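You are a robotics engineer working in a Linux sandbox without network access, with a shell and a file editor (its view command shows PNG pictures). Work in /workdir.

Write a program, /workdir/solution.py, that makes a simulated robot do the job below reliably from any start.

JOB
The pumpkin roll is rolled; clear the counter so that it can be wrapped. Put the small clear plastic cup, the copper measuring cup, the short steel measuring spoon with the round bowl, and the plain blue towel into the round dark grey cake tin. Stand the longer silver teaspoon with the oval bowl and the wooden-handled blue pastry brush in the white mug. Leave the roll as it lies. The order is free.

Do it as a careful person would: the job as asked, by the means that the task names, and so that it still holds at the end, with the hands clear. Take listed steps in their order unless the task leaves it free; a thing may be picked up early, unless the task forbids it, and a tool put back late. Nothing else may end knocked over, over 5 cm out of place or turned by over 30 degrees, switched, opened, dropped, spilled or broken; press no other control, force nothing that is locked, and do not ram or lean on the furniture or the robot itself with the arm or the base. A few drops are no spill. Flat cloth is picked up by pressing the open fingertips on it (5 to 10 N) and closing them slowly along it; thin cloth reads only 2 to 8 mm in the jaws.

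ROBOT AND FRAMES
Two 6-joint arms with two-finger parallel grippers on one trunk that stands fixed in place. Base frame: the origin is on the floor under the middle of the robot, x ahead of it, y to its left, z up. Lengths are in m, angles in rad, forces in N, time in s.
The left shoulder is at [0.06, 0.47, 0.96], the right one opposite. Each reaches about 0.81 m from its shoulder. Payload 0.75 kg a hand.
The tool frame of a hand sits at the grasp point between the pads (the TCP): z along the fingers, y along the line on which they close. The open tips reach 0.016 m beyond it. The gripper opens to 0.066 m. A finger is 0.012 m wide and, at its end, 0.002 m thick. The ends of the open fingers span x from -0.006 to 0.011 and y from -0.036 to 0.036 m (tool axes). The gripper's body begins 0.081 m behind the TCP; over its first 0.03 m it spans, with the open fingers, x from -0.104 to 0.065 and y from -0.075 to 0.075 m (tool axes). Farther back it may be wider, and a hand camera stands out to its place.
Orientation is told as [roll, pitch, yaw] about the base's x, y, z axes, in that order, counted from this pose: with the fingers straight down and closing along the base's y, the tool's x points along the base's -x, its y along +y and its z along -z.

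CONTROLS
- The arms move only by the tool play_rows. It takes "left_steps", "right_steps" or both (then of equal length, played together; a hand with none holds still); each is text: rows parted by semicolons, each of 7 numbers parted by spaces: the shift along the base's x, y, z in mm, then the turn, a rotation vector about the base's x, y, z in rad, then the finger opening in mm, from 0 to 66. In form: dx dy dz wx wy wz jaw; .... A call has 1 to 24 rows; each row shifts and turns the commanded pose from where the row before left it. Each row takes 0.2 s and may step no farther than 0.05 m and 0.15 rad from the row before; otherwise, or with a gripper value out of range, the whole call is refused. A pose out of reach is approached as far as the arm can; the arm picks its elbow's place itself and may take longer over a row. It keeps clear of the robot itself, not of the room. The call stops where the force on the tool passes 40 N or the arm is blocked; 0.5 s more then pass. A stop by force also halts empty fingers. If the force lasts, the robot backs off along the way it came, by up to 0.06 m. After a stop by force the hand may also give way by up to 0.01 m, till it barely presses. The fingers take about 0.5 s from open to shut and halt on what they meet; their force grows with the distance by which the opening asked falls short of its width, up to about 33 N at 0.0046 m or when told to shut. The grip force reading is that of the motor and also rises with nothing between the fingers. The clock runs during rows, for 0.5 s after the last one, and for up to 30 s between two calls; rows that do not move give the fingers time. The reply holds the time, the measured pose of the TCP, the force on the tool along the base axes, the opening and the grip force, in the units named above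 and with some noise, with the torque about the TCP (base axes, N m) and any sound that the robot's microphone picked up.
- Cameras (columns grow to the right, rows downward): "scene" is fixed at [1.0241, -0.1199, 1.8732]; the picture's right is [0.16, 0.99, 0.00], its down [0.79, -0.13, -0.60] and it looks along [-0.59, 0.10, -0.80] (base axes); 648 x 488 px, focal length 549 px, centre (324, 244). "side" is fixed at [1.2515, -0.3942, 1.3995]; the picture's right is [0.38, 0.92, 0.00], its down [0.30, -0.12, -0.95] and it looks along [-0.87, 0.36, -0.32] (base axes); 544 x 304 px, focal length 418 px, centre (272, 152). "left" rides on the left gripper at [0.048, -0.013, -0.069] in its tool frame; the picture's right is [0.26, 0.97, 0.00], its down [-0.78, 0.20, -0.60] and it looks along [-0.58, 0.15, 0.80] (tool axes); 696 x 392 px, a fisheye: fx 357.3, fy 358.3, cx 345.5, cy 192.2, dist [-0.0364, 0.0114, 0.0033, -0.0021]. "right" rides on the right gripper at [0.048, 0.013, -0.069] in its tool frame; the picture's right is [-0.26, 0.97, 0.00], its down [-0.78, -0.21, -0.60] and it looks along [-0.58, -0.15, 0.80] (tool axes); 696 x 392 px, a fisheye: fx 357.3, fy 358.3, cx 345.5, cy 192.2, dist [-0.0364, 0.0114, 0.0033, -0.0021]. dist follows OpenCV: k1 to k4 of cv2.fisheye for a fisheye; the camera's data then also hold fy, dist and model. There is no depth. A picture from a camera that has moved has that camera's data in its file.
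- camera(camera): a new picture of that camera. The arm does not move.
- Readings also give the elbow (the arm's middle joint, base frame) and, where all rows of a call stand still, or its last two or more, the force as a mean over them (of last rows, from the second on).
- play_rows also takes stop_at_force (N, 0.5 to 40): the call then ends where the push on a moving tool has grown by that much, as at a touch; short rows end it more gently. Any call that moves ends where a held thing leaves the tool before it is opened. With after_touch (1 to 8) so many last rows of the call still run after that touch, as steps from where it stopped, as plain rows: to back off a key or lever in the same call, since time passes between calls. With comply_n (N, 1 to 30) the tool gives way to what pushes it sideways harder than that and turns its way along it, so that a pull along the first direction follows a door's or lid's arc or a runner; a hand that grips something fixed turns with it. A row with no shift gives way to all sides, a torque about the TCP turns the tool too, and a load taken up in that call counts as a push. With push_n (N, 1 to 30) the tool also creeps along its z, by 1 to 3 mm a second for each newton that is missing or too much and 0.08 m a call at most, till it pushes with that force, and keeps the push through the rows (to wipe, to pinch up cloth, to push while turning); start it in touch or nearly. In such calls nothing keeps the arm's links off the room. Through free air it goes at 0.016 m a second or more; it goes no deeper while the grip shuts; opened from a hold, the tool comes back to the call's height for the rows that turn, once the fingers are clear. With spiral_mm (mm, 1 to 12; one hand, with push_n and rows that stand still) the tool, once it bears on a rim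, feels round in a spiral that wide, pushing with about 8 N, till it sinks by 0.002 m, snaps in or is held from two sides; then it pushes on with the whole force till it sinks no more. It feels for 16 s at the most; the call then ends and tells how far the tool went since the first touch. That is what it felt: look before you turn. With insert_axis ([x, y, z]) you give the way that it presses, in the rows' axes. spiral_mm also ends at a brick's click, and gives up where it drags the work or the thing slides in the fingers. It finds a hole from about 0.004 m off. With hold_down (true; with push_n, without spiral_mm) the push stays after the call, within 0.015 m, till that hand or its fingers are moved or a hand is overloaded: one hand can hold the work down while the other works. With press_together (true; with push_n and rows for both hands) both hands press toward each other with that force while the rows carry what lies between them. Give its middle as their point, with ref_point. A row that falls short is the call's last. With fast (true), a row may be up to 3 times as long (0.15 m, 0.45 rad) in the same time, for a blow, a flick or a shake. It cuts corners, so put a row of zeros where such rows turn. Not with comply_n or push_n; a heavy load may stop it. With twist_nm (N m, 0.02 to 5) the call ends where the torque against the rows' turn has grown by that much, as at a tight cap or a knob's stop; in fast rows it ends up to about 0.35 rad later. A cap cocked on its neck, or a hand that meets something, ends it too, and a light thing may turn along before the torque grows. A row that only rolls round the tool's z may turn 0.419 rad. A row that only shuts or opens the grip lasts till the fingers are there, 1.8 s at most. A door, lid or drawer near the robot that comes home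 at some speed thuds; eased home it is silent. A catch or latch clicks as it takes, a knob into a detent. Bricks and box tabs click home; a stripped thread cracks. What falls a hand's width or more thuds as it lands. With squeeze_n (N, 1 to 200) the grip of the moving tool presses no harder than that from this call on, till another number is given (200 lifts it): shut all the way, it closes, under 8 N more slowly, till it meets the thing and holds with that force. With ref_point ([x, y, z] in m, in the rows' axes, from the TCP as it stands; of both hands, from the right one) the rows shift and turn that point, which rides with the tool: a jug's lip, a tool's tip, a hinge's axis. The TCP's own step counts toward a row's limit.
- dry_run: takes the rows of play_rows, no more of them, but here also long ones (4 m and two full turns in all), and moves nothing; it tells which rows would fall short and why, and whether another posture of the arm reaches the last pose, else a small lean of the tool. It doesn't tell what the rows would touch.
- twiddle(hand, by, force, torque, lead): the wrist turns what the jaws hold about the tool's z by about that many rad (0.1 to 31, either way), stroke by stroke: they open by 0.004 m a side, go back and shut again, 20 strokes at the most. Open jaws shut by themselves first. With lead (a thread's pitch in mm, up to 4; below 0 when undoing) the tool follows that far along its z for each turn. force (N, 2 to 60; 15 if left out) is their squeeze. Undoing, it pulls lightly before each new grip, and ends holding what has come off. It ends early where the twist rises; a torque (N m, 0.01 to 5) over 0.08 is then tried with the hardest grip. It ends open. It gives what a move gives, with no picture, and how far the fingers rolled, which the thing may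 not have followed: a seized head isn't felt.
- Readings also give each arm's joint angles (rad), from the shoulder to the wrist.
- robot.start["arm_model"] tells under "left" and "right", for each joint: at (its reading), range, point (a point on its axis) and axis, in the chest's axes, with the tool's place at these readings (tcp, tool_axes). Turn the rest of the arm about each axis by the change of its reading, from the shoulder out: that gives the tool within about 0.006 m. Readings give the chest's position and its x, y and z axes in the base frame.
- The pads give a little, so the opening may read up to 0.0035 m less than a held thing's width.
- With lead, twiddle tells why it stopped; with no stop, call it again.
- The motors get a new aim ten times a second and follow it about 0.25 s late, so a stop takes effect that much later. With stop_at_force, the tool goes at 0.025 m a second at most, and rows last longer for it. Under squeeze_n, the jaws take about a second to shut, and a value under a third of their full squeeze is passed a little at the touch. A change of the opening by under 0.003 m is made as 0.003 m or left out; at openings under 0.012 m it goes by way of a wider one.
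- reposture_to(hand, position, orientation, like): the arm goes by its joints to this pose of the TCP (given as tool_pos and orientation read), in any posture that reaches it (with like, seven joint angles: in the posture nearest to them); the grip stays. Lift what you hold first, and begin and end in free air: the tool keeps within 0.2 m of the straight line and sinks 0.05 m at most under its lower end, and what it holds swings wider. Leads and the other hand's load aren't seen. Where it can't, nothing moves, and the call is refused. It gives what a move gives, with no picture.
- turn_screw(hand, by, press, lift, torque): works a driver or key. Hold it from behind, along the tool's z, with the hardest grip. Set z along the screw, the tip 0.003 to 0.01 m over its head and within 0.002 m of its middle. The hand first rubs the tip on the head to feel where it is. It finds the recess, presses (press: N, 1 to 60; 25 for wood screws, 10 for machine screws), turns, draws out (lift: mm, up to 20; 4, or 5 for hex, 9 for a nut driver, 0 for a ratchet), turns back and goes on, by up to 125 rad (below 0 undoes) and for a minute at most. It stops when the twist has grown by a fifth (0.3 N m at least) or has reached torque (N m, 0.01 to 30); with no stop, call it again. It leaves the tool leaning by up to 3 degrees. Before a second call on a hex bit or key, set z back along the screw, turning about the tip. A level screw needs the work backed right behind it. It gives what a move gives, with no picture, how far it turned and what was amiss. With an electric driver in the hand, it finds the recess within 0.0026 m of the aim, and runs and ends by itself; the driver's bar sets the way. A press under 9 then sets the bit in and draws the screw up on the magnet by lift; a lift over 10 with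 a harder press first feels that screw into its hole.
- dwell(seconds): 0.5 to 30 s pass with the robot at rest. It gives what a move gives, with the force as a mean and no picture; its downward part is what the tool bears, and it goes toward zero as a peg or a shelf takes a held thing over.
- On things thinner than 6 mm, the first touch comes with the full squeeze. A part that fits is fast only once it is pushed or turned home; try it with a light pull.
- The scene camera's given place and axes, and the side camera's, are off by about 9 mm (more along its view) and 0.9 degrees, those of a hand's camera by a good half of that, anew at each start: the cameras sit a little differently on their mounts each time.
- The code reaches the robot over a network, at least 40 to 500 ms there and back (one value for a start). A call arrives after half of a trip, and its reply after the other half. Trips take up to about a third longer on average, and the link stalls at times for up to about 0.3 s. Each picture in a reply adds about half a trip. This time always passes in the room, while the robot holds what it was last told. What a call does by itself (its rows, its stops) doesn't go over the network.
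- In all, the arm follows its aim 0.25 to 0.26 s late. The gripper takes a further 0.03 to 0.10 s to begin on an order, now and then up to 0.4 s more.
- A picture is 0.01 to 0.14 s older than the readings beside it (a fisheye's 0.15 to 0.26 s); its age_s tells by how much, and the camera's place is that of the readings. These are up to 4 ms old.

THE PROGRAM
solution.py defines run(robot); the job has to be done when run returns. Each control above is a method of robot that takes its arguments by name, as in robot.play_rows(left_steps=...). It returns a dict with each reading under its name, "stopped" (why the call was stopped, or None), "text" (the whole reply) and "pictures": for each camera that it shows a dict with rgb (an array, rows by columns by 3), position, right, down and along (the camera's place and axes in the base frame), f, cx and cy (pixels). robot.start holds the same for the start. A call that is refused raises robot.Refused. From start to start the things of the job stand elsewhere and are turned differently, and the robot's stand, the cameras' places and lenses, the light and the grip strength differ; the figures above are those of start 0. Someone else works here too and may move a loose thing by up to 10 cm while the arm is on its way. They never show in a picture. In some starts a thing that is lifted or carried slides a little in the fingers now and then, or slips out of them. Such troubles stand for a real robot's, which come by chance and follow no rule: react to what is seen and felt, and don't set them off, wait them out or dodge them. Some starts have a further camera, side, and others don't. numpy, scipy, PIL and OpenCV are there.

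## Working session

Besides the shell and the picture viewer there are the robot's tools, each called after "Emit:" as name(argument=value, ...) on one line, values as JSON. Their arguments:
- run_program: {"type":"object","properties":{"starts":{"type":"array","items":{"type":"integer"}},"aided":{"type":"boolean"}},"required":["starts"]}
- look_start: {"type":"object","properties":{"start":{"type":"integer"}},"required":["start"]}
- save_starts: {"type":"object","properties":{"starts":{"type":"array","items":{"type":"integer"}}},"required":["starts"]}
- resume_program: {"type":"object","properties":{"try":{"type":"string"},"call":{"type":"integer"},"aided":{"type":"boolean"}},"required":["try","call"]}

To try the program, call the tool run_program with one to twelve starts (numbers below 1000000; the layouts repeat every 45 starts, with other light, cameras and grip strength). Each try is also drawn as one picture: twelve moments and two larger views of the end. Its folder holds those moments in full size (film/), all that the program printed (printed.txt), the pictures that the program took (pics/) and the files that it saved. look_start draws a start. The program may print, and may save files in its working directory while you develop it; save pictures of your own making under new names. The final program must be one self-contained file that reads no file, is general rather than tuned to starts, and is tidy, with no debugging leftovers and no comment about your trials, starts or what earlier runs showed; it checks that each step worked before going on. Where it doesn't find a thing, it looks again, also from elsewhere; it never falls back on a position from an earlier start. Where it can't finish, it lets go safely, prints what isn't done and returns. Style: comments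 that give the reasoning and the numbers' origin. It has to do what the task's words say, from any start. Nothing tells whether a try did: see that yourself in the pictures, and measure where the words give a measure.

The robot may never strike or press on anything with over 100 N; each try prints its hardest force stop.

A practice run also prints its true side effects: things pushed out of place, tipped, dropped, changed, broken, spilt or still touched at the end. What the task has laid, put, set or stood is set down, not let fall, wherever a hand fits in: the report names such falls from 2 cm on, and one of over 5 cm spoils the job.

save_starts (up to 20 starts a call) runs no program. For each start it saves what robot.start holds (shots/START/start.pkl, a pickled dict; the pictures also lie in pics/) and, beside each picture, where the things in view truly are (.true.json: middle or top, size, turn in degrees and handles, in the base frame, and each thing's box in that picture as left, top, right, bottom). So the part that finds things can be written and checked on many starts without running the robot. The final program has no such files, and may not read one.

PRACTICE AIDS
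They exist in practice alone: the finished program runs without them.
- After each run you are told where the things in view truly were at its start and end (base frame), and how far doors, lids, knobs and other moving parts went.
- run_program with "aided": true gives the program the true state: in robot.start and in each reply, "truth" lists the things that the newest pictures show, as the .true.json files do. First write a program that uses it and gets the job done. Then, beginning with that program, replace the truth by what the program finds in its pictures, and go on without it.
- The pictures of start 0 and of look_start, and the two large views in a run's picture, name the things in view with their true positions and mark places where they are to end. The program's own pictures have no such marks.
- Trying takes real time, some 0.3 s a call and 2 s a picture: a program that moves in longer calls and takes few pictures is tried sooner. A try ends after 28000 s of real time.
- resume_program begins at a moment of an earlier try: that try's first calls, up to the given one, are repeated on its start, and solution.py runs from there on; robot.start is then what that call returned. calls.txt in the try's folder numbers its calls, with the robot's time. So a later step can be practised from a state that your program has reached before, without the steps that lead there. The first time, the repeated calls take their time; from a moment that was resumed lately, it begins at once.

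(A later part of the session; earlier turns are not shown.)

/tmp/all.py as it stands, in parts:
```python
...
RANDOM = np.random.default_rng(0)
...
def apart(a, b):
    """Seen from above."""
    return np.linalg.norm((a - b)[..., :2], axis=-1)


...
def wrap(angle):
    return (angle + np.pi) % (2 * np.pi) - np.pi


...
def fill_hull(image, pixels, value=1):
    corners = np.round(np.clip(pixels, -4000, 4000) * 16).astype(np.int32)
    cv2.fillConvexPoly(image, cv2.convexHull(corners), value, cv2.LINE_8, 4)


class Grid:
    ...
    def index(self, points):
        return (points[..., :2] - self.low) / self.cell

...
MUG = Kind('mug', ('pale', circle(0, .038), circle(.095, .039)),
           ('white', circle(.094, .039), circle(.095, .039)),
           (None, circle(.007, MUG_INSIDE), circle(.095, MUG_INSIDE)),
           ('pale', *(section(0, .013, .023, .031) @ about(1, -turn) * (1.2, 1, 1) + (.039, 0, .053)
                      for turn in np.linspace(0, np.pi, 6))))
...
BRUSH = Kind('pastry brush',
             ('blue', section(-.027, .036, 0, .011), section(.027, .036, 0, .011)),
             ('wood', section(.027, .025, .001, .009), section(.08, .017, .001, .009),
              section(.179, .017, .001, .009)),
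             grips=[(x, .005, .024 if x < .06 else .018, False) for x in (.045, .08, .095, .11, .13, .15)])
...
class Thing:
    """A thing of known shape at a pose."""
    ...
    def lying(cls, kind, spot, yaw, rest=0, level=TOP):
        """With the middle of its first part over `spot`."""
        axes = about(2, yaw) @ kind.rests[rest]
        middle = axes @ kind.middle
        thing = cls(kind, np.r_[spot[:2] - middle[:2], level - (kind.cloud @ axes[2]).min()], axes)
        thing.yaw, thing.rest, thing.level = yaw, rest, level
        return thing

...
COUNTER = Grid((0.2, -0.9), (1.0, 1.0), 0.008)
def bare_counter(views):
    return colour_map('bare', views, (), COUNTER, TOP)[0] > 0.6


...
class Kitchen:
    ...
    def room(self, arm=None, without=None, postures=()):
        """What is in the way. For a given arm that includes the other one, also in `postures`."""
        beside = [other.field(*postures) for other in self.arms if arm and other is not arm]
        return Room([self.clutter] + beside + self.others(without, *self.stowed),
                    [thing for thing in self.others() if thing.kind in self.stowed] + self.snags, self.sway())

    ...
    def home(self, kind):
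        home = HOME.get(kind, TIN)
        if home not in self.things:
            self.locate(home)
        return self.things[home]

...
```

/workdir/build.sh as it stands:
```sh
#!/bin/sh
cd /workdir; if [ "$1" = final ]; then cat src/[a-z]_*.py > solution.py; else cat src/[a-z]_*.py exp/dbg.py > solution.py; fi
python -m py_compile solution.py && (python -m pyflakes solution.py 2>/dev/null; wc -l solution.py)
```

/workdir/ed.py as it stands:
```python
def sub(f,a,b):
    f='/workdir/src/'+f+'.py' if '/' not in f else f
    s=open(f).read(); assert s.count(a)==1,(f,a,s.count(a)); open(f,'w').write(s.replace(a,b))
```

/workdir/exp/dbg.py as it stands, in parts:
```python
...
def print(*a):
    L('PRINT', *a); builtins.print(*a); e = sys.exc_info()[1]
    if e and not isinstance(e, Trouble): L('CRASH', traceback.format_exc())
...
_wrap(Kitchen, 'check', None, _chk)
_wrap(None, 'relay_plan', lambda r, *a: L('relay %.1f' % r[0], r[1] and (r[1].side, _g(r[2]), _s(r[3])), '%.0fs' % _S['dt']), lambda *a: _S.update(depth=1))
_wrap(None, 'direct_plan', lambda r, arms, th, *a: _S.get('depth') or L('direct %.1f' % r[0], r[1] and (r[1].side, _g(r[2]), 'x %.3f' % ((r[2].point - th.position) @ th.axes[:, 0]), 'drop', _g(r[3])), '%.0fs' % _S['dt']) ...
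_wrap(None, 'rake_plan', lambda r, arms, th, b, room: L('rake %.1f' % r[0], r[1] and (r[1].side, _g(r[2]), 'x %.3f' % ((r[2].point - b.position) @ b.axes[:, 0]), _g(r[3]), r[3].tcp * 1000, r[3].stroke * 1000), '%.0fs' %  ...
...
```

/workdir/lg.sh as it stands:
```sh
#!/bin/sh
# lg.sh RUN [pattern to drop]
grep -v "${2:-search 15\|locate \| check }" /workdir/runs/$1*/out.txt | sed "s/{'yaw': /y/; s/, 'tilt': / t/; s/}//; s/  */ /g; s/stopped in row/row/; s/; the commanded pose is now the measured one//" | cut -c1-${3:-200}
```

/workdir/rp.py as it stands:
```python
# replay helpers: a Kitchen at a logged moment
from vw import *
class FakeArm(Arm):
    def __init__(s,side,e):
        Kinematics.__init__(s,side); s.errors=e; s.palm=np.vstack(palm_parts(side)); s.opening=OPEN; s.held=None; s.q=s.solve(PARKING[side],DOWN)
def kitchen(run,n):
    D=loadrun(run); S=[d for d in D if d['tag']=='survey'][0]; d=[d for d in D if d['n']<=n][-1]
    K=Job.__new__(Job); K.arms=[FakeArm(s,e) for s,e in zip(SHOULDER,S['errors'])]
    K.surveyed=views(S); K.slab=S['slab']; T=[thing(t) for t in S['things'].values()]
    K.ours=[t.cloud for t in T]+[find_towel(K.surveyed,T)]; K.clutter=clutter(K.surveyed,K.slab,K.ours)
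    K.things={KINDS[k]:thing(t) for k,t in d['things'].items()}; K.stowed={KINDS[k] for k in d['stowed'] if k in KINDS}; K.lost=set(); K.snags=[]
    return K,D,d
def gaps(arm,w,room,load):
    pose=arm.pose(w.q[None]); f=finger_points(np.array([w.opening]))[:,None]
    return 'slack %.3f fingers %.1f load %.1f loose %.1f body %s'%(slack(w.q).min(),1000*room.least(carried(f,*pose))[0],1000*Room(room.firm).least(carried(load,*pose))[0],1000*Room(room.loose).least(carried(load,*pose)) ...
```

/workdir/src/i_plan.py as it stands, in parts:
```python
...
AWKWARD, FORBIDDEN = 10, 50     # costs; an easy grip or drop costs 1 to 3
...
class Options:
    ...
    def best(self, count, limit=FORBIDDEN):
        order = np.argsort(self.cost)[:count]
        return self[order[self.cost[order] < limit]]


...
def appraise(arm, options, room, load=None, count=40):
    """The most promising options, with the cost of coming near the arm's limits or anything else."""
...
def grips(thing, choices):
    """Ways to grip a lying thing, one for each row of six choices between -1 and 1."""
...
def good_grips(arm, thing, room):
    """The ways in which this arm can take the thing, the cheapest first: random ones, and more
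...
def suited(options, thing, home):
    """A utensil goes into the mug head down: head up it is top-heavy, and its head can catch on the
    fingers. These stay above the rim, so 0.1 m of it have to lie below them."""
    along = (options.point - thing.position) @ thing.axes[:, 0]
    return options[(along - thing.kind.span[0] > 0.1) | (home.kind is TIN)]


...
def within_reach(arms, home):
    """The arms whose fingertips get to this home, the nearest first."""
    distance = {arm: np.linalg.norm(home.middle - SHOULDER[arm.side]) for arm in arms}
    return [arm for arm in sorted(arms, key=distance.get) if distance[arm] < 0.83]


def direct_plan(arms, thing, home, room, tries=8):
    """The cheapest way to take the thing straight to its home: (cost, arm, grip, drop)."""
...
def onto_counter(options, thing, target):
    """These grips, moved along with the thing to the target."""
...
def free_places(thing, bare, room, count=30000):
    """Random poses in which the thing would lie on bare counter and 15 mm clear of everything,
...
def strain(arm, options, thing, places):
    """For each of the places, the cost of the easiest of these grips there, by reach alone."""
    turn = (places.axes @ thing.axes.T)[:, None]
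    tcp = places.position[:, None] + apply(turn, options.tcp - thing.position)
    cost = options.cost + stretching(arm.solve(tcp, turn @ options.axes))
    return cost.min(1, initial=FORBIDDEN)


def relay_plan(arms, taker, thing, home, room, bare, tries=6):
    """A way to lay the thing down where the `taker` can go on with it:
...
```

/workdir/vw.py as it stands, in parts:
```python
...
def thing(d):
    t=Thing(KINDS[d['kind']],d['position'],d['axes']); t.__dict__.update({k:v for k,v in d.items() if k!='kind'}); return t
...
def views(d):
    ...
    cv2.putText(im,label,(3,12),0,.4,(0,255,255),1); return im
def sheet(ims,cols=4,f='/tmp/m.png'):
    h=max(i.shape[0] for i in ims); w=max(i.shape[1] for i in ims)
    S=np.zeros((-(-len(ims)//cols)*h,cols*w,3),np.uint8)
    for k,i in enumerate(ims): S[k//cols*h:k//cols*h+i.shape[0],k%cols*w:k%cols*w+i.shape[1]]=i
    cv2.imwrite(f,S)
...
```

```bash
cd /workdir && cat > t_b66.py <<'EOF'
from rp import *
K,D,d=kitchen('035_start66',386)
th=K.things[BRUSH]; home=K.things[MUG]; room=K.room(without=BRUSH)
print({k.name:np.round(t.middle,3) for k,t in K.things.items()},[k.name for k in K.stowed])
sc=[v for dd in D if dd['n']<=386 and dd['tag']=='look' for v in views(dd) if v.side is None][-1]
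own=np.zeros(COUNTER.shape,np.uint8); fill_hull(own,COUNTER.index(th.cloud)[:,::-1])
bare=K.slab&(bare_counter([sc])|(cv2.dilate(own,np.ones((5,5)))>0))
R=K.arms[1]
print([a.side for a in within_reach(K.arms,home)])
givers={arm:good_grips(arm,th,room).best(150) for arm in K.arms}
for a,g in givers.items(): print(a.side,len(g),g.cost[:5])
places=free_places(th,bare,room); print(len(places))
places=places[RANDOM.permutation(len(places))[:4000]]
places.total=places.cost+np.min([strain(arm,o[::4],th,places) for arm,o in givers.items()],0)
places=places[places.total<FORBIDDEN]; print(len(places))
takes=suited(grips(th,RANDOM.uniform(-1,1,(300,6))),th,home)
places.total+=strain(R,takes[:100],th,places)
places=places[np.argsort(places.total)]; places=places[places.total<FORBIDDEN]; print(len(places))
for k in range(60):
    if not len(places): break
    place=places[0]; target=Thing.lying(th.kind,place.spot,place.yaw,th.rest)
    ways=[(way.cost[0],arm.side) for arm,options in givers.items() for way in [appraise(arm,onto_counter(options,th,target),room,count=8).best(1)] if len(way)]
    c=direct_plan([R],target,home,room,3)[0]
    print(k,np.round(place.spot[:2],3),int(np.degrees(place.yaw)),'%.1f'%place.total,[(round(a,1),b) for a,b in ways],'%.1f'%c)
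    places=places[apart(places.spot,place.spot)/0.04+np.abs(wrap(places.yaw-place.yaw))/0.5>1]
cv2.imwrite('/tmp/m.png',cv2.resize((bare*255).astype(np.uint8),None,fx=2,fy=2))
EOF
python t_b66.py
```

```text
{'cake tin': array([0.607, 0.199, 0.948]), 'mug': array([ 0.731, -0.199,  0.958]), 'clear cup': array([0.649, 0.164, 0.934]), 'pastry brush': array([ 0.522, -0.101,  0.916]), 'copper cup': array([0.619, 0.224, 0.929]), 'measuring spoon': array([0.59 , 0.175, 0.921]), 'teaspoon': array([ 0.731, -0.224,  0.936])} ['teaspoon', 'measuring spoon', 'copper cup', 'clear cup']
['right']
left 0 []
right 134 [0.91  1.008 1.022 1.044 1.045]
6166
528
402
0 [ 0.523 -0.098] 24 2.4 [(np.float64(1.2), 'right')] inf
1 [ 0.521 -0.084] 45 2.6 [(np.float64(1.2), 'right')] inf
2 [ 0.552 -0.126] 42 2.6 [(np.float64(1.2), 'right')] inf
3 [ 0.577 -0.152] 31 2.8 [(np.float64(1.2), 'right')] inf
4 [ 0.552 -0.118] 5 2.9 [(np.float64(1.2), 'right')] inf
5 [ 0.572 -0.133] 61 3.2 [(np.float64(1.3), 'right')] inf
6 [ 0.527 -0.121] 56 3.2 [(np.float64(1.1), 'right')] inf
7 [ 0.593 -0.181] 36 3.3 [(np.float64(1.2), 'right')] inf
8 [ 0.519 -0.108] -8 3.5 [(np.float64(1.2), 'right')] inf
9 [ 0.496 -0.076] 32 3.5 [(np.float64(1.2), 'right')] inf
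10 [ 0.594 -0.149] 47 3.5 [(np.float64(1.4), 'right')] inf
11 [ 0.565 -0.106] 25 3.8 [(np.float64(1.3), 'right')] inf
12 [ 0.554 -0.13 ] 81 4.0 [(np.float64(1.4), 'right')] inf
13 [ 0.505 -0.081] 10 4.0 [(np.float64(1.2), 'right')] inf
14 [ 0.6   -0.181] 67 4.3 [(np.float64(2.1), 'right')] inf
15 [ 0.5   -0.104] -35 4.3 [(np.float64(1.8), 'right')] inf
16 [ 0.542 -0.122] 102 4.4 [(np.float64(2.3), 'right')] inf
17 [ 0.535 -0.139] 17 4.6 [(np.float64(1.1), 'right')] inf
18 [ 0.545 -0.081] 12 4.7 [(np.float64(1.4), 'right')] inf
19 [ 0.566 -0.152] 97 5.0 [(np.float64(2.3), 'right')] inf
20 [ 0.508 -0.096] 105 5.1 [(np.float64(1.7), 'right')] inf
21 [ 0.6   -0.142] 19 5.2 [(np.float64(1.5), 'right')] inf
22 [ 0.59  -0.152] 81 5.5 [(np.float64(2.0), 'right')] inf
23 [ 0.585 -0.092] 51 5.5 [(np.float64(1.8), 'right')] inf
24 [ 0.616 -0.152] 62 5.7 [(np.float64(3.7), 'right')] inf
25 [ 0.52  -0.063] -4 5.9 [(np.float64(1.7), 'right')] inf
26 [ 0.514 -0.046] 15 6.0 [(np.float64(1.4), 'right')] inf
27 [ 0.542 -0.047] 27 6.3 [(np.float64(1.7), 'right')] inf
28 [ 0.557 -0.094] -8 6.4 [(np.float64(2.0), 'right')] inf
29 [ 0.62  -0.187] 49 6.6 [(np.float64(2.4), 'right')] inf
30 [ 0.549 -0.152] 116 7.0 [(np.float64(3.6), 'right')] inf
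31 [ 0.469 -0.016] -10 7.6 [(np.float64(2.9), 'right')] inf
32 [ 0.602 -0.12 ] 71 7.6 [(np.float64(3.4), 'right')] inf
33 [ 0.622 -0.21 ] 81 7.7 [(np.float64(6.7), 'right')] inf
34 [ 0.554 -0.056] 54 7.9 [(np.float64(1.7), 'right')] inf
35 [ 0.491 -0.073] -41 8.5 [(np.float64(3.8), 'right')] inf
36 [ 0.512 -0.065] -26 8.7 [(np.float64(3.9), 'right')] inf
37 [ 0.616 -0.115] 47 8.8 [(np.float64(3.0), 'right')] inf
38 [ 0.578 -0.135] 0 9.6 [(np.float64(1.5), 'right')] inf
39 [ 0.611 -0.181] 95 10.4 [(np.float64(6.2), 'right')] inf
40 [ 0.575 -0.066] 30 10.4 [(np.float64(2.0), 'right')] inf
41 [ 0.587 -0.184] 110 11.2 [(np.float64(4.7), 'right')] inf
42 [ 0.642 -0.158] 43 11.2 [] inf
43 [ 0.526 -0.066] 112 12.3 [(np.float64(5.7), 'right')] inf
44 [ 0.589 -0.124] 92 12.3 [(np.float64(5.4), 'right')] inf
45 [ 0.49  -0.035] -30 12.4 [(np.float64(5.2), 'right')] inf
46 [ 0.636 -0.184] 72 12.8 [] inf
47 [ 0.626 -0.233] 102 13.9 [(np.float64(8.7), 'right')] inf
48 [ 0.519 -0.082] -53 14.5 [(np.float64(10.0), 'right')] inf
49 [ 0.602 -0.208] 123 18.5 [(np.float64(10.4), 'right')] inf
```

```bash
cd /workdir && cat dev.py | head -20; cat src/b_kin.py
```

```text
import sys,pickle,time,glob,json,os
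_src=''.join(open(f).read() for f in sorted(glob.glob('/workdir/src/[a-z]_*.py')))
open('/tmp/all.py','w').write(_src)
exec(compile(_src,'/tmp/all.py','exec'))
from common import montage
np.set_printoptions(precision=3,suppress=True,linewidth=200)
deg=np.radians
class _A: pass
def undump(d):
    v=View.__new__(View); v.__dict__.update(d); v.arm=None; v.screens=(); v.special={}
    if d.get('side'):
        v.arm=_A(); v.arm.side=d['side']
    return v
def crop(v,c,half,up,size=260):
    """virtual pinhole looking at c"""
    z=unit(c-v.position); x=unit(np.cross(z,up)); y=np.cross(z,x)
    g=np.linspace(-half,half,size); P=c+g[None,:,None]*x+g[:,None,None]*y
    im=cv2.remap(v.rgb[...,::-1],v.project(P).astype(np.float32),None,cv2.INTER_CUBIC).copy()
    dist=np.linalg.norm(c-v.position)
    def proj(Q):

# ---------------------------------------------------------------- kinematics

# Links and joint ranges, as robot.start["arm_model"] tells them.
UPPER_ARM, FOREARM, HAND = 0.3059, 0.300, 0.1997
CRANK = 0.1963                  # the elbow lies this far off the upper arm's zero direction
SHOULDER = {'left': np.array([0.06, 0.47, 0.96]), 'right': np.array([0.06, -0.47, 0.96])}
MIRROR = {'left': np.array([-1.0, 1, 1, -1, 1, -1]), 'right': np.ones(6)}
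# Inside the true ranges by 0.1 rad; the elbow and the wrist also stay 0.3 rad from straight,
# where the arm's own solver could switch to another posture.
LOW = np.array([-2.0, -1.7, CRANK + 0.3, -2.2, 0.3, -2.95])
HIGH = np.array([2.0, 1.12, 3.0, 2.2, 2.1, 2.95])


def forward(q):
    """Elbow, wrist and TCP from the shoulder, and the tool's axes, for arrays of joint angles."""
    waist = about(2, q[..., 0])
    forearm = waist @ about(1, q[..., 1] + q[..., 2])
    axes = forearm @ about(2, q[..., 3]) @ about(1, q[..., 4]) @ about(2, q[..., 5])
    elbow = UPPER_ARM * (waist @ about(1, q[..., 1] + CRANK))[..., 2]
    wrist = elbow + FOREARM * forearm[..., 2]
    return elbow, wrist, wrist + HAND * axes[..., 2], axes


def backward(tcp, axes):
    """Elbow-up joint angles for TCPs given from the shoulder; out of reach the elbow is straight."""
    x, y, z = np.moveaxis(tcp - HAND * axes[..., 2], -1, 0)
    cosine = (x * x + y * y + z * z - UPPER_ARM ** 2 - FOREARM ** 2) / (2 * UPPER_ARM * FOREARM)
    bend = np.arccos(np.clip(cosine, -1, 1))
    waist = np.arctan2(y, x)
    lean = (np.arctan2(np.hypot(x, y), z)
            - np.arctan2(FOREARM * np.sin(bend), UPPER_ARM + FOREARM * np.cos(bend)))
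    m = inverse(about(2, waist) @ about(1, lean + bend)) @ axes
    return np.stack([waist, lean - CRANK, bend + CRANK, np.arctan2(m[..., 1, 2], m[..., 0, 2]),
                     np.arccos(np.clip(m[..., 2, 2], -1, 1)),
                     np.arctan2(m[..., 2, 1], -m[..., 2, 0])], -1)


def slack(q):
    """How far the tightest joint is from its limit; negative where the pose is out of reach."""
    return np.minimum(q - LOW, HIGH - q).min(-1)


class Kinematics:
    """Where an arm truly is. `errors` holds what the calibration finds: six joint offsets,
    shift and turn of the arm's base, shift and turn of the camera on the hand."""

    # Expected sizes: the task names 2 to 6 degrees at the hand (mostly the light wrist joints)
    # and about 5 mm and half a degree for the camera's mount.
    SPREAD = np.array([.012, .008, .008, .035, .035, .035] + [.002] * 3 + [.007] * 3
                      + [.004] * 3 + [.006] * 3)

    def __init__(self, side):
        self.side = side
        self.errors = np.zeros(18)

    def joints(self, reply):
        return np.array(reply[self.side + '_joint angles'])[[0, 1, 3, 4, 5, 6]] * MIRROR[self.side]

    def nominal(self, q):
        """The tool's pose as the robot itself reckons it."""
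        _, _, tcp, axes = forward(q)
        return SHOULDER[self.side] + tcp, axes

    def chain(self, q, errors=None):
        """True elbow, wrist, TCP and tool axes at these joint readings."""
        e = self.errors if errors is None else errors
        base, turn = SHOULDER[self.side] + e[6:9], rot(e[9:12])
        *points, axes = forward(q + e[:6])
        return *(base + point @ turn.T for point in points), turn @ axes

    def pose(self, q):
        return self.chain(q)[2:]

    def solve(self, tcp, axes):
        """Joint readings at which the tool truly has this pose."""
        e = self.errors
        turn = rot(e[9:12])
        return backward((tcp - SHOULDER[self.side] - e[6:9]) @ turn, turn.T @ axes) - e[:6]
```

```bash
cd /workdir && python - <<'EOF'
from ed import sub
sub('i_plan', '''        cost += place.cost + direct_plan([taker], target, home, room, 3)[0] if ways else np.inf
''', '''        # Should no place do for a utensil, the widest turn to the left is a step toward one.
        last_resort = FORBIDDEN + np.pi - wrap(place.yaw - thing.yaw)
        if home.kind is MUG and cost + place.cost < AWKWARD and last_resort < best[0]:
            best = last_resort, arm, grip, target
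        cost += place.cost + direct_plan([taker], target, home, room, 3)[0] if ways else np.inf
''')
sub('i_plan', '''        cost, arm, grip = min(ways, key=lambda way: way[0], default=best[:1] + (None, None))
''', '''        cost, arm, grip = min(ways, key=lambda way: way[0], default=(np.inf, None, None))
''')
sub('k_job', '''        for _ in range(5):
            if kind in self.stowed''', '''        for _ in range(8):
            if kind in self.stowed''')
EOF
cat > t_b66.py <<'EOF'
from rp import *
K,D,d=kitchen('035_start66',386)
th=K.things[BRUSH]; home=K.things[MUG]; room=K.room(without=BRUSH)
sc=[v for dd in D if dd['n']<=386 and dd['tag']=='look' for v in views(dd) if v.side is None][-1]
own=np.zeros(COUNTER.shape,np.uint8); fill_hull(own,COUNTER.index(th.cloud)[:,::-1])
bare=K.slab&(bare_counter([sc])|(cv2.dilate(own,np.ones((5,5)))>0))
R=K.arms[1]
for k in range(4):
    c=direct_plan(K.arms,th,home,room)[0]; print('direct %.1f'%c)
    if c<10: break
    t=time.time(); c,a,g,th=relay_plan(K.arms,R,th,home,room,bare); print('relay %.1f'%c,th.middle,np.degrees(th.yaw),time.time()-t)
EOF
python t_b66.py
```

```text
direct inf
relay 51.7 [ 0.531 -0.114  0.915] 114.01809713254238 13.03149676322937
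direct inf
relay 16.2 [ 0.636 -0.004  0.915] 176.03418783003545 5.723202466964722
direct 15.0
relay 10.4 [ 0.682 -0.09   0.915] -174.78681669131862 5.762958526611328
direct 7.3
```

```bash
cd /workdir && ./build.sh && cp -r src src_v8
```

```text
2323 solution.py
```

Emit:
run_program(starts=[111,100,101,102,103,104], aided=true)

```text
start 111: the program ran to its end; ended at 1273 s after 570 calls; force stops 0; side effects: none; picture: runs/036_start111/film.png
truly, at the start (base frame, m): small clear cup middle [0.695, 0.017, 0.936], turned 132.0 degrees; cake tin middle [0.605, 0.2, 0.947], turned 90.0 degrees; copper measuring cup middle [0.718, -0.021, 0.925], turned 78.0 degrees; steel measuring spoon middle [0.6, 0.034, 0.917], turned 90.0 degrees; plain tea towel middle [0.619, 0.41, 0.912], its own corners [[0.721, 0.329, 0.91], [0.722, 0.335, 0.912], [0.714, 0.333, 0.914], [0.712, 0.331, 0.916]], 26% lying open; teaspoon middle [0.458, 0.035, 0.917], turned 90.0 degrees; mug middle [0.721, -0.184, 0.957], turned 121.0 degrees; pastry brush middle [0.53, -0.09, 0.916], turned 180.0 degrees; pumpkin roll middle [0.63, 0.581, 0.945]; dial middle [0.66, -0.41, 0.958], turned to 0.0 degrees (shut 0.0, open 355.0); kitchen timer middle [0.66, -0.41, 0.927], turned 100.0 degrees; steel handled bowl middle [0.578, 0.75, 0.984], turned -110.0 degrees
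truly, at the end (base frame, m): small clear cup middle [0.642, 0.194, 0.932], turned -117.0 degrees; cake tin middle [0.605, 0.2, 0.947], turned 90.0 degrees; copper measuring cup middle [0.573, 0.222, 0.929], turned 105.0 degrees; steel measuring spoon middle [0.583, 0.158, 0.917], turned 135.0 degrees; plain tea towel middle [0.608, 0.177, 0.954], its own corners [[0.687, 0.231, 0.921], [0.652, 0.168, 0.932], [0.658, 0.17, 0.939], [0.656, 0.167, 0.944]], 11% lying open; teaspoon middle [0.701, -0.203, 0.985], turned 5.0 degrees; mug middle [0.721, -0.184, 0.957], turned 121.0 degrees; pastry brush middle [0.705, -0.218, 1.007], turned 37.0 degrees; dial middle [0.66, -0.41, 0.958], turned to 0.0 degrees (shut 0.0, open 355.0); pumpkin roll middle [0.63, 0.581, 0.945]; kitchen timer middle [0.66, -0.41, 0.927], turned 100.0 degrees
truly, parts that move: dial turns from 0 (shut) to 355 (open) degrees: 0 at the start, 0 to 0 on the way, 0 at the end; kitchen scale tare button slides from 0 (shut) to 2 (open) mm: -0 at the start, -0 to -0 on the way, -0 at the end
the right arm stopped: stopped in row 7 (right hand): the held thing left the tool; the commanded pose is now the measured one
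the fingers did not get to the pastry brush
The counter is cleared.

start 100: the program ran to its end; ended at 858 s after 434 calls; force stops 0; side effects: none; picture: runs/036_start100/film.png
truly, at the start (base frame, m): small clear cup middle [0.645, 0.117, 0.936], turned 132.0 degrees; cake tin middle [0.555, 0.3, 0.947], turned 90.0 degrees; copper measuring cup middle [0.668, 0.079, 0.925], turned 78.0 degrees; steel measuring spoon middle [0.55, 0.134, 0.917], turned 90.0 degrees; plain tea towel middle [0.569, 0.51, 0.912], its own corners [[0.671, 0.429, 0.91], [0.672, 0.435, 0.912], [0.664, 0.433, 0.914], [0.662, 0.431, 0.916]], 26% lying open; teaspoon middle [0.456, 0.112, 0.917], turned -81.0 degrees; mug middle [0.646, -0.129, 0.957], turned -153.0 degrees; pastry brush middle [0.48, 0.01, 0.916], turned 180.0 degrees; dial middle [0.61, -0.31, 0.958], turned to 0.0 degrees (shut 0.0, open 355.0); kitchen timer middle [0.61, -0.31, 0.927], turned 100.0 degrees; stand mixer speed dial middle [0.675, -0.667, 1.198], turned to 0.0 degrees (shut 0.0, open 120.0)
truly, at the end (base frame, m): small clear cup middle [0.617, 0.283, 0.939], turned 169.0 degrees; cake tin middle [0.555, 0.3, 0.947], turned 90.0 degrees; copper measuring cup middle [0.638, -0.056, 0.925], turned 116.0 degrees; steel measuring spoon middle [0.551, 0.332, 0.917], turned -125.0 degrees; plain tea towel middle [0.568, 0.293, 0.94], its own corners [[0.65, 0.292, 0.938], [0.65, 0.303, 0.937], [0.65, 0.305, 0.946], [0.65, 0.296, 0.958]], 13% lying open; teaspoon middle [0.681, -0.102, 0.985], turned -133.0 degrees; mug middle [0.646, -0.133, 0.957], turned -153.0 degrees; pastry brush middle [0.637, -0.148, 1.015], turned 46.0 degrees; dial middle [0.61, -0.31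, 0.958], turned to 0.0 degrees (shut 0.0, open 355.0); kitchen timer middle [0.61, -0.31, 0.927], turned 100.0 degrees; pumpkin roll middle [0.58, 0.681, 0.945]
truly, parts that move: dial turns from 0 (shut) to 355 (open) degrees: 0 at the start, 0 to 0 on the way, 0 at the end; stand mixer speed dial turns from 0 (shut) to 120 (open) degrees: 0 at the start, 0 to 0 on the way, 0 at the end; kitchen scale tare button slides from 0 (shut) to 2 (open) mm: -0 at the start, -0 to -0 on the way, -0 at the end; tap lever turns from 0 (shut) to 55 (open) degrees: 0 at the start, 0 to 0 on the way, 0 at the end
no longer in its place: copper cup
no way to take the copper cup to the cake tin
something is in the way of the pastry brush
no way to take the copper cup to the cake tin
no way to take the copper cup to the cake tin
Not put away: copper cup

start 101: the program ran to its end; ended at 652 s after 311 calls; force stops 0; side effects: none; picture: runs/036_start101/film.png
truly, at the start (base frame, m): small clear cup middle [0.595, 0.167, 0.936], turned 132.0 degrees; cake tin middle [0.505, 0.35, 0.947], turned 90.0 degrees; copper measuring cup middle [0.618, 0.129, 0.925], turned 78.0 degrees; steel measuring spoon middle [0.5, 0.184, 0.917], turned 90.0 degrees; plain tea towel middle [0.519, 0.56, 0.912], its own corners [[0.621, 0.479, 0.91], [0.622, 0.485, 0.912], [0.614, 0.483, 0.914], [0.612, 0.481, 0.916]], 26% lying open; teaspoon middle [0.395, 0.168, 0.917], turned -144.0 degrees; mug middle [0.6, -0.135, 0.957], turned -131.0 degrees; pastry brush middle [0.461, 0.055, 0.916], turned 16.0 degrees; stand mixer speed dial middle [0.625, -0.617, 1.198], turned to 0.0 degrees (shut 0.0, open 120.0); dial middle [0.56, -0.26, 0.958], turned to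 0.0 degrees (shut 0.0, open 355.0); kitchen timer middle [0.56, -0.26, 0.927], turned 100.0 degrees; kitchen scale middle [0.64, -0.41, 0.919], turned 90.0 degrees
truly, at the end (base frame, m): small clear cup middle [0.576, 0.347, 0.937], turned -169.0 degrees; cake tin middle [0.505, 0.35, 0.947], turned 90.0 degrees; copper measuring cup middle [0.482, 0.308, 0.929], turned -3.0 degrees; steel measuring spoon middle [0.504, 0.396, 0.921], turned -20.0 degrees; plain tea towel middle [0.521, 0.345, 0.941], its own corners [[0.549, 0.276, 0.915], [0.551, 0.284, 0.914], [0.567, 0.295, 0.914], [0.583, 0.31, 0.914]], 9% lying open; teaspoon middle [0.637, -0.112, 0.984], turned -147.0 degrees; mug middle [0.6, -0.135, 0.957], turned -131.0 degrees; pastry brush middle [0.578, -0.129, 1.016], turned 13.0 degrees; dial middle [0.56, -0.26, 0.958], turned to 0.0 degrees (shut 0.0, open 355.0); kitchen timer middle [0.56, -0.26, 0.927], turned 100.0 degrees; stand mixer speed dial middle [0.625, -0.617, 1.198], turned to 0.0 degrees (shut 0.0, open 120.0); left sink cover middle [0.619, 0.357, 0.903], turned 90.0 degrees; kitchen scale middle [0.64, -0.41, 0.919], turned 90.0 degrees; pumpkin roll middle [0.53, 0.731, 0.945]
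truly, parts that move: stand mixer speed dial turns from 0 (shut) to 120 (open) degrees: 0 at the start, 0 to 0 on the way, 0 at the end; dial turns from 0 (shut) to 355 (open) degrees: 0 at the start, 0 to 0 on the way, 0 at the end; kitchen scale tare button slides from 0 (shut) to 2 (open) mm: -0 at the start, -0 to -0 on the way, -0 at the end; stand mixer head turns from 0 (shut) to 50 (open) degrees: -0 at the start, -0 to -0 on the way, -0 at the end; tap lever turns from 0 (shut) to 55 (open) degrees: 0 at the start, 0 to 0 on the way, 0 at the end
The counter is cleared.

start 102: the program ran to its end; ended at 816 s after 387 calls; force stops 0; side effects: none; picture: runs/036_start102/film.png
truly, at the start (base frame, m): small clear cup middle [0.595, 0.117, 0.936], turned 132.0 degrees; cake tin middle [0.505, 0.3, 0.947], turned 90.0 degrees; copper measuring cup middle [0.618, 0.079, 0.925], turned 78.0 degrees; steel measuring spoon middle [0.5, 0.134, 0.917], turned 90.0 degrees; plain tea towel middle [0.519, 0.51, 0.912], its own corners [[0.621, 0.429, 0.91], [0.622, 0.435, 0.912], [0.614, 0.433, 0.914], [0.612, 0.431, 0.916]], 26% lying open; teaspoon middle [0.4, 0.08, 0.917], turned -180.0 degrees; mug middle [0.644, -0.109, 0.957], turned -98.0 degrees; pastry brush middle [0.461, 0.02, 0.916], turned 173.0 degrees; dial middle [0.56, -0.31, 0.958], turned to 0.0 degrees (shut 0.0, open 355.0); stand mixer speed dial middle [0.625, -0.667, 1.198], turned to 0.0 degrees (shut 0.0, open 120.0); kitchen timer middle [0.56, -0.31, 0.927], turned 100.0 degrees; kitchen scale middle [0.64, -0.46, 0.919], turned 90.0 degrees
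truly, at the end (base frame, m): small clear cup middle [0.582, 0.288, 0.939], turned -175.0 degrees; cake tin middle [0.505, 0.3, 0.947], turned 90.0 degrees; copper measuring cup middle [0.505, 0.346, 0.929], turned -146.0 degrees; steel measuring spoon middle [0.483, 0.284, 0.918], turned -29.0 degrees; plain tea towel middle [0.501, 0.289, 0.933], its own corners [[0.557, 0.236, 0.914], [0.551, 0.244, 0.914], [0.573, 0.273, 0.914], [0.581, 0.297, 0.967]], 13% lying open; teaspoon middle [0.63, -0.113, 0.984], turned 46.0 degrees; mug middle [0.644, -0.109, 0.957], turned -98.0 degrees; pastry brush middle [0.631, -0.114, 1.015], turned 51.0 degrees; dial middle [0.56, -0.31, 0.958], turned to 0.0 degrees (shut 0.0, open 355.0); kitchen timer middle [0.56, -0.31, 0.927], turned 100.0 degrees; pumpkin roll middle [0.53, 0.681, 0.945]; stand mixer speed dial middle [0.625, -0.667, 1.198], turned to 0.0 degrees (shut 0.0, open 120.0); kitchen scale middle [0.64, -0.46, 0.919], turned 90.0 degrees; left sink cover middle [0.62, 0.307, 0.903], turned 90.0 degrees
truly, parts that move: dial turns from 0 (shut) to 355 (open) degrees: 0 at the start, 0 to 0 on the way, 0 at the end; stand mixer speed dial turns from 0 (shut) to 120 (open) degrees: 0 at the start, 0 to 0 on the way, 0 at the end; kitchen scale tare button slides from 0 (shut) to 2 (open) mm: -0 at the start, -0 to -0 on the way, -0 at the end; tap lever turns from 0 (shut) to 55 (open) degrees: 0 at the start, 0 to 0 on the way, 0 at the end
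the left arm stopped: stopped in row 4 (left hand): the held thing left the tool; the commanded pose is now the measured one
no longer in its place: measuring spoon
the teaspoon slides in the fingers
The counter is cleared.

start 103: the program ran to its end; ended at 708 s after 360 calls; force stops 0; side effects: none; picture: runs/036_start103/film.png
truly, at the start (base frame, m): small clear cup middle [0.595, 0.067, 0.936], turned 132.0 degrees; cake tin middle [0.505, 0.25, 0.947], turned 90.0 degrees; copper measuring cup middle [0.618, 0.029, 0.925], turned 78.0 degrees; steel measuring spoon middle [0.5, 0.084, 0.917], turned 90.0 degrees; plain tea towel middle [0.519, 0.46, 0.912], its own corners [[0.621, 0.379, 0.91], [0.622, 0.385, 0.912], [0.614, 0.383, 0.914], [0.612, 0.381, 0.916]], 26% lying open; teaspoon middle [0.4, 0.03, 0.917], turned -180.0 degrees; mug middle [0.665, -0.164, 0.957], turned -17.0 degrees; pastry brush middle [0.43, -0.04, 0.916], turned 180.0 degrees; dial middle [0.56, -0.36, 0.958], turned to 0.0 degrees (shut 0.0, open 355.0); kitchen timer middle [0.56, -0.36, 0.927], turned 100.0 degrees; stand mixer speed dial middle [0.625, -0.717, 1.198], turned to 0.0 degrees (shut 0.0, open 120.0); kitchen scale middle [0.64, -0.51, 0.919], turned 90.0 degrees; left sink cover middle [0.62, 0.257, 0.903], turned 90.0 degrees
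truly, at the end (base frame, m): small clear cup middle [0.557, 0.211, 0.941], turned 77.0 degrees; cake tin middle [0.505, 0.25, 0.947], turned 90.0 degrees; copper measuring cup middle [0.479, 0.209, 0.929], turned -8.0 degrees; steel measuring spoon middle [0.517, 0.282, 0.917], turned -104.0 degrees; plain tea towel middle [0.511, 0.248, 0.943], its own corners [[0.449, 0.249, 0.917], [0.457, 0.245, 0.915], [0.455, 0.245, 0.915], [0.434, 0.19, 0.92]], 13% lying open; teaspoon middle [0.676, -0.154, 0.984], turned -167.0 degrees; mug middle [0.665, -0.164, 0.957], turned -17.0 degrees; pastry brush middle [0.615, -0.17, 1.016], turned 14.0 degrees; dial middle [0.56, -0.36, 0.958], turned to 0.0 degrees (shut 0.0, open 355.0); kitchen timer middle [0.56, -0.36, 0.927], turned 100.0 degrees; pumpkin roll middle [0.53, 0.631, 0.945]; right sink cover middle [0.62, 0.553, 0.903], turned 90.0 degrees; left sink cover middle [0.62, 0.257, 0.903], turned 90.0 degrees; kitchen scale middle [0.64, -0.51, 0.919], turned 90.0 degrees
truly, parts that move: dial turns from 0 (shut) to 355 (open) degrees: 0 at the start, 0 to 0 on the way, 0 at the end; stand mixer speed dial turns from 0 (shut) to 120 (open) degrees: 0 at the start, 0 to 0 on the way, 0 at the end; kitchen scale tare button slides from 0 (shut) to 2 (open) mm: -0 at the start, -0 to -0 on the way, -0 at the end; tap lever turns from 0 (shut) to 55 (open) degrees: 0 at the start, 0 to 0 on the way, 0 at the end
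something is in the way of the pastry brush
The counter is cleared.

start 104: the program ran to its end; ended at 652 s after 312 calls; force stops 0; side effects: none; picture: runs/036_start104/film.png
truly, at the start (base frame, m): small clear cup middle [0.595, 0.167, 0.936], turned 132.0 degrees; cake tin middle [0.505, 0.35, 0.947], turned 90.0 degrees; copper measuring cup middle [0.618, 0.129, 0.925], turned 78.0 degrees; steel measuring spoon middle [0.5, 0.184, 0.917], turned 90.0 degrees; plain tea towel middle [0.519, 0.56, 0.912], its own corners [[0.621, 0.479, 0.91], [0.622, 0.485, 0.912], [0.614, 0.483, 0.914], [0.612, 0.481, 0.916]], 26% lying open; teaspoon middle [0.408, 0.161, 0.917], turned -111.0 degrees; mug middle [0.536, -0.038, 0.957], turned 164.0 degrees; pastry brush middle [0.43, 0.06, 0.916], turned 180.0 degrees; stand mixer speed dial middle [0.625, -0.617, 1.198], turned to 0.0 degrees (shut 0.0, open 120.0); dial middle [0.56, -0.26, 0.958], turned to 0.0 degrees (shut 0.0, open 355.0); kitchen timer middle [0.56, -0.26, 0.927], turned 100.0 degrees; kitchen scale middle [0.64, -0.41, 0.919], turned 90.0 degrees
truly, at the end (base frame, m): small clear cup middle [0.579, 0.337, 0.937], turned -163.0 degrees; cake tin middle [0.505, 0.35, 0.947], turned 90.0 degrees; copper measuring cup middle [0.486, 0.398, 0.929], turned -136.0 degrees; steel measuring spoon middle [0.479, 0.313, 0.917], turned -22.0 degrees; plain tea towel middle [0.497, 0.358, 0.935], its own corners [[0.487, 0.27, 0.915], [0.493, 0.274, 0.916], [0.49, 0.276, 0.919], [0.485, 0.275, 0.922]], 13% lying open; teaspoon middle [0.546, -0.015, 0.985], turned -67.0 degrees; mug middle [0.536, -0.038, 0.957], turned 164.0 degrees; pastry brush middle [0.567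, -0.073, 1.018], turned 112.0 degrees; dial middle [0.56, -0.26, 0.958], turned to 0.0 degrees (shut 0.0, open 355.0); kitchen timer middle [0.56, -0.26, 0.927], turned 100.0 degrees; stand mixer speed dial middle [0.625, -0.617, 1.198], turned to 0.0 degrees (shut 0.0, open 120.0); left sink cover middle [0.62, 0.357, 0.903], turned 90.0 degrees; kitchen scale middle [0.64, -0.41, 0.919], turned 90.0 degrees; pumpkin roll middle [0.53, 0.731, 0.945]
truly, parts that move: stand mixer speed dial turns from 0 (shut) to 120 (open) degrees: 0 at the start, 0 to 0 on the way, 0 at the end; dial turns from 0 (shut) to 355 (open) degrees: 0 at the start, 0 to 0 on the way, 0 at the end; kitchen scale tare button slides from 0 (shut) to 2 (open) mm: -0 at the start, -0 to -0 on the way, -0 at the end
The counter is cleared.
```

```bash
cd /workdir; ./lg.sh 036_start100 'search 15\| check ' 200 | sed -n '1,75p' | grep -v "lifted\|let go"
```

```text
[ 50 90s] calibrate True 15 9s
[ 50 90s] towel (array([572.4, 513.4, 910. ]), 298.12) [0.569, 0.51, 0.912]
[ 50 90s] === stow clear cup
[ 50 90s] locate clear cup
[ 57 130s] search 3 clear cup [641. 117. 929.7] yaw 263 rest 5 sc 0.66 seen 1.65 ['0.09', '0.06'] TRUE@57 [645. 117. 936.] y132.0 t79 1s
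[ 57 130s] direct 8.0 ('left', 'tilt 41 roll 10 cost 6.5 open 66', 'x 0.000', 'drop', 'tilt 31 roll 8 cost 1.4 open 65') 1s
[ 63 143s] search 2 copper cup [703.5 -17.5 925. ] yaw 77 rest 0 sc 0.44 seen 1.14 [] TRUE@63 [709. -6. 925.] y79.0 t180 0s
[ 63 143s] PRINT no longer in its place: copper cup
[ 63 143s] === stow clear cup
[ 63 143s] locate clear cup
[ 71 160s] search 3 clear cup [640.5 117. 929.7] yaw 263 rest 5 sc 0.69 seen 2.17 ['0.14', '0.10'] TRUE@71 [645. 117. 936.] y132.0 t79 1s
[ 71 160s] locate copper cup
[ 73 168s] search 1 copper cup [704.5 -17. 925. ] yaw 79 rest 0 sc 0.45 seen 0.41 ['0.16', '0.16'] TRUE@73 [709. -6. 925.] y79.0 t180 1s
[ 80 179s] search 3 copper cup [704. -17.5 925. ] yaw 77 rest 0 sc 0.61 seen 2.13 [] TRUE@80 [709. -6. 925.] y79.0 t180 1s
[ 80 179s] direct 8.4 ('left', 'tilt 34 roll 11 cost 7.0 open 66', 'x 0.000', 'drop', 'tilt 31 roll 10 cost 1.4 open 65') 1s
[ 88 196s] reach miss [0.2 0.3 4. ] turn [-0.2 -0. 0.1] F [ 1.2 -1.9 5.8]
[ 89 198s] shut opening 49.3 grip 6.8
[ 92 202s] drop tilt 33 roll 11 cost 1.3 open 65 [605.3 280.8 947.2] lean 10 end 1
[ 98 212s] reach miss [-0.3 0.3 -1.3] turn [-0.1 0. -0. ] F [ 1.4 -0.8 5.9]
[105 221s] search 2 clear cup [604. 281.5 933.7] yaw 277 rest 5 sc 0.66 seen 1.09 ['0.15'] TRUE@105 [608. 282. 940.] y147.0 t79 0s
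[105 221s] === stow copper cup
[105 221s] locate copper cup
[113 236s] search 3 copper cup [704. -17.5 925. ] yaw 77 rest 0 sc 0.60 seen 2.17 [] TRUE@113 [709. -6. 925.] y79.0 t180 0s
[113 236s] direct inf None 0s
[116 244s] relay inf None 0s
[116 244s] rake 6.1 ('left', 'tilt 35 roll 0 cost 2.0 open 44', 'x 0.045', 'tilt 79 roll 28 cost 3.9 open 24', array([ 678.3, 66.9, 1023.1]), array([-93.8, -48.2, 0. ])) 7s
[123 261s] reach miss [1. 0.5 1.6] turn [ 0. -0.1 -0. ] F [ 0.6 -3. 8.4]
[124 262s] shut opening 22.7 grip 23.9
[132 278s] reach miss [ 0.3 -0.1 0.4] turn [-0. 0.3 0. ] F [ 1.8 -1.9 5. ]
[135 286s] put back pastry brush F [ 2.3 -0.9 -8. ]
[141 296s] reach miss [-0.3 -0.2 1.3] turn [ 0.1 0.1 -0.1] F [ 1.7 -2.5 5.1]
[143 300s] === stow copper cup
[143 300s] locate copper cup
[145 304s] search 1 copper cup [637. -66.5 925. ] yaw 114 rest 0 sc 0.35 seen 0.20 ['0.16', '0.16'] TRUE@145 [638. -56. 925.] y116.0 t180 1s
[152 315s] search 3 copper cup [637.8 -67. 925. ] yaw 114 rest 0 sc 0.62 seen 1.52 [] TRUE@152 [638. -56. 925.] y116.0 t180 0s
[152 315s] direct inf None 0s
[154 320s] relay inf None 1s
[154 320s] PRINT no way to take the copper cup to the cake tin
[155 322s] === stow measuring spoon
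[155 322s] locate measuring spoon
[162 333s] search 3 measuring spoon [546.5 108. 917. ] yaw 87 rest 0 sc 0.63 seen 2.11 ['0.27', '0.12'] TRUE@162 [550. 134. 917.] y90.0 t0 1s
[162 333s] direct 5.3 ('left', 'tilt 26 roll 0 cost 1.7 open 55', 'x 0.000', 'drop', 'tilt 13 roll 0 cost 3.6 open 48') 2s
[170 349s] reach miss [0.8 1.1 1.1] turn [ 0. -0. 0.1] F [ 2.3 -1.2 6.4]
[171 351s] shut opening 34.8 grip 24.5
[174 356s] drop tilt 22 roll 0 cost 3.0 open 48 [564.8 354.9 938.7] lean 86 end 1
[181 370s] reach miss [-1.3 0.2 0.7] turn [-0. -0. -0.2] F [ 2.6 -0.7 5.5]
[188 380s] search 2 measuring spoon [563. 349. 921.] yaw 234 rest 0 sc 0.35 seen 1.19 ['0.20', '0.06'] TRUE@188 [552. 332. 921.] y-125.0 t0 0s
[188 380s] === stow teaspoon
[188 380s] locate teaspoon
[195 390s] search 3 teaspoon [461. 63.5 914.5] yaw 99 rest 0 sc 0.63 seen 2.13 ['0.30', '0.12'] TRUE@195 [456. 112. 917.] y-81.0 t0 2s
[195 390s] direct inf None 0s
[197 397s] relay 3.8 ('left', 'tilt 10 roll 0 cost 0.3 open 27', 'teaspoon [439.9 188.8 914.5] yaw -94 rest 0') 3s
[204 410s] reach miss [-0.4 -0.4 1.3] turn [-0.3 -0.2 -0.3] F [-0.9 1.9 6.7]
[205 411s] shut opening 4.6 grip 23.9
[213 426s] reach miss [-0.1 0.8 -0.5] turn [-0. 0.1 -0.2] F [ 0.9 -2.5 5.4]
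[215 430s] === stow teaspoon
[215 430s] locate teaspoon
[222 441s] search 3 teaspoon [440.4 189.3 914.5] yaw 264 rest 0 sc 0.62 seen 2.07 ['0.28', '0.24'] TRUE@222 [439. 143. 917.] y85.0 t5 1s
[222 441s] direct 2.8 ('right', 'tilt 37 roll 0 cost 1.5 open 27', 'x 0.100', 'drop', 'tilt 60 roll 1 cost 1.3 open 31') 0s
[230 458s] reach miss [-0.7 0.6 1.5] turn [ 0.3 -0.2 0.1] F [-17.1 -23.1 0.8]
[231 459s] shut opening 7.7 grip 24.1
[234 464s] drop tilt 59 roll 0 cost 1.2 open 31 [ 633.8 -152.6 1045.9] lean 7 end 1
[241 479s] drop tilt 59 roll 0 cost 1.2 open 31 [ 633.8 -152.6 1045.9] lean 7 end 1
[245 483s] in hand teaspoon [ 644.7 -138.8 1045.3] sc 0.46 seen 1.00 shift [ 3.4 0. -3.5] turn [-0. 3.4 -0. ] TRUE@245 [ 645. -139. 1096.] y46.0 t97 0s
[245 483s] drop tilt 62 roll 0 cost 1.1 open 31 [ 635.4 -153.6 1045.9] lean 6 end 1
```

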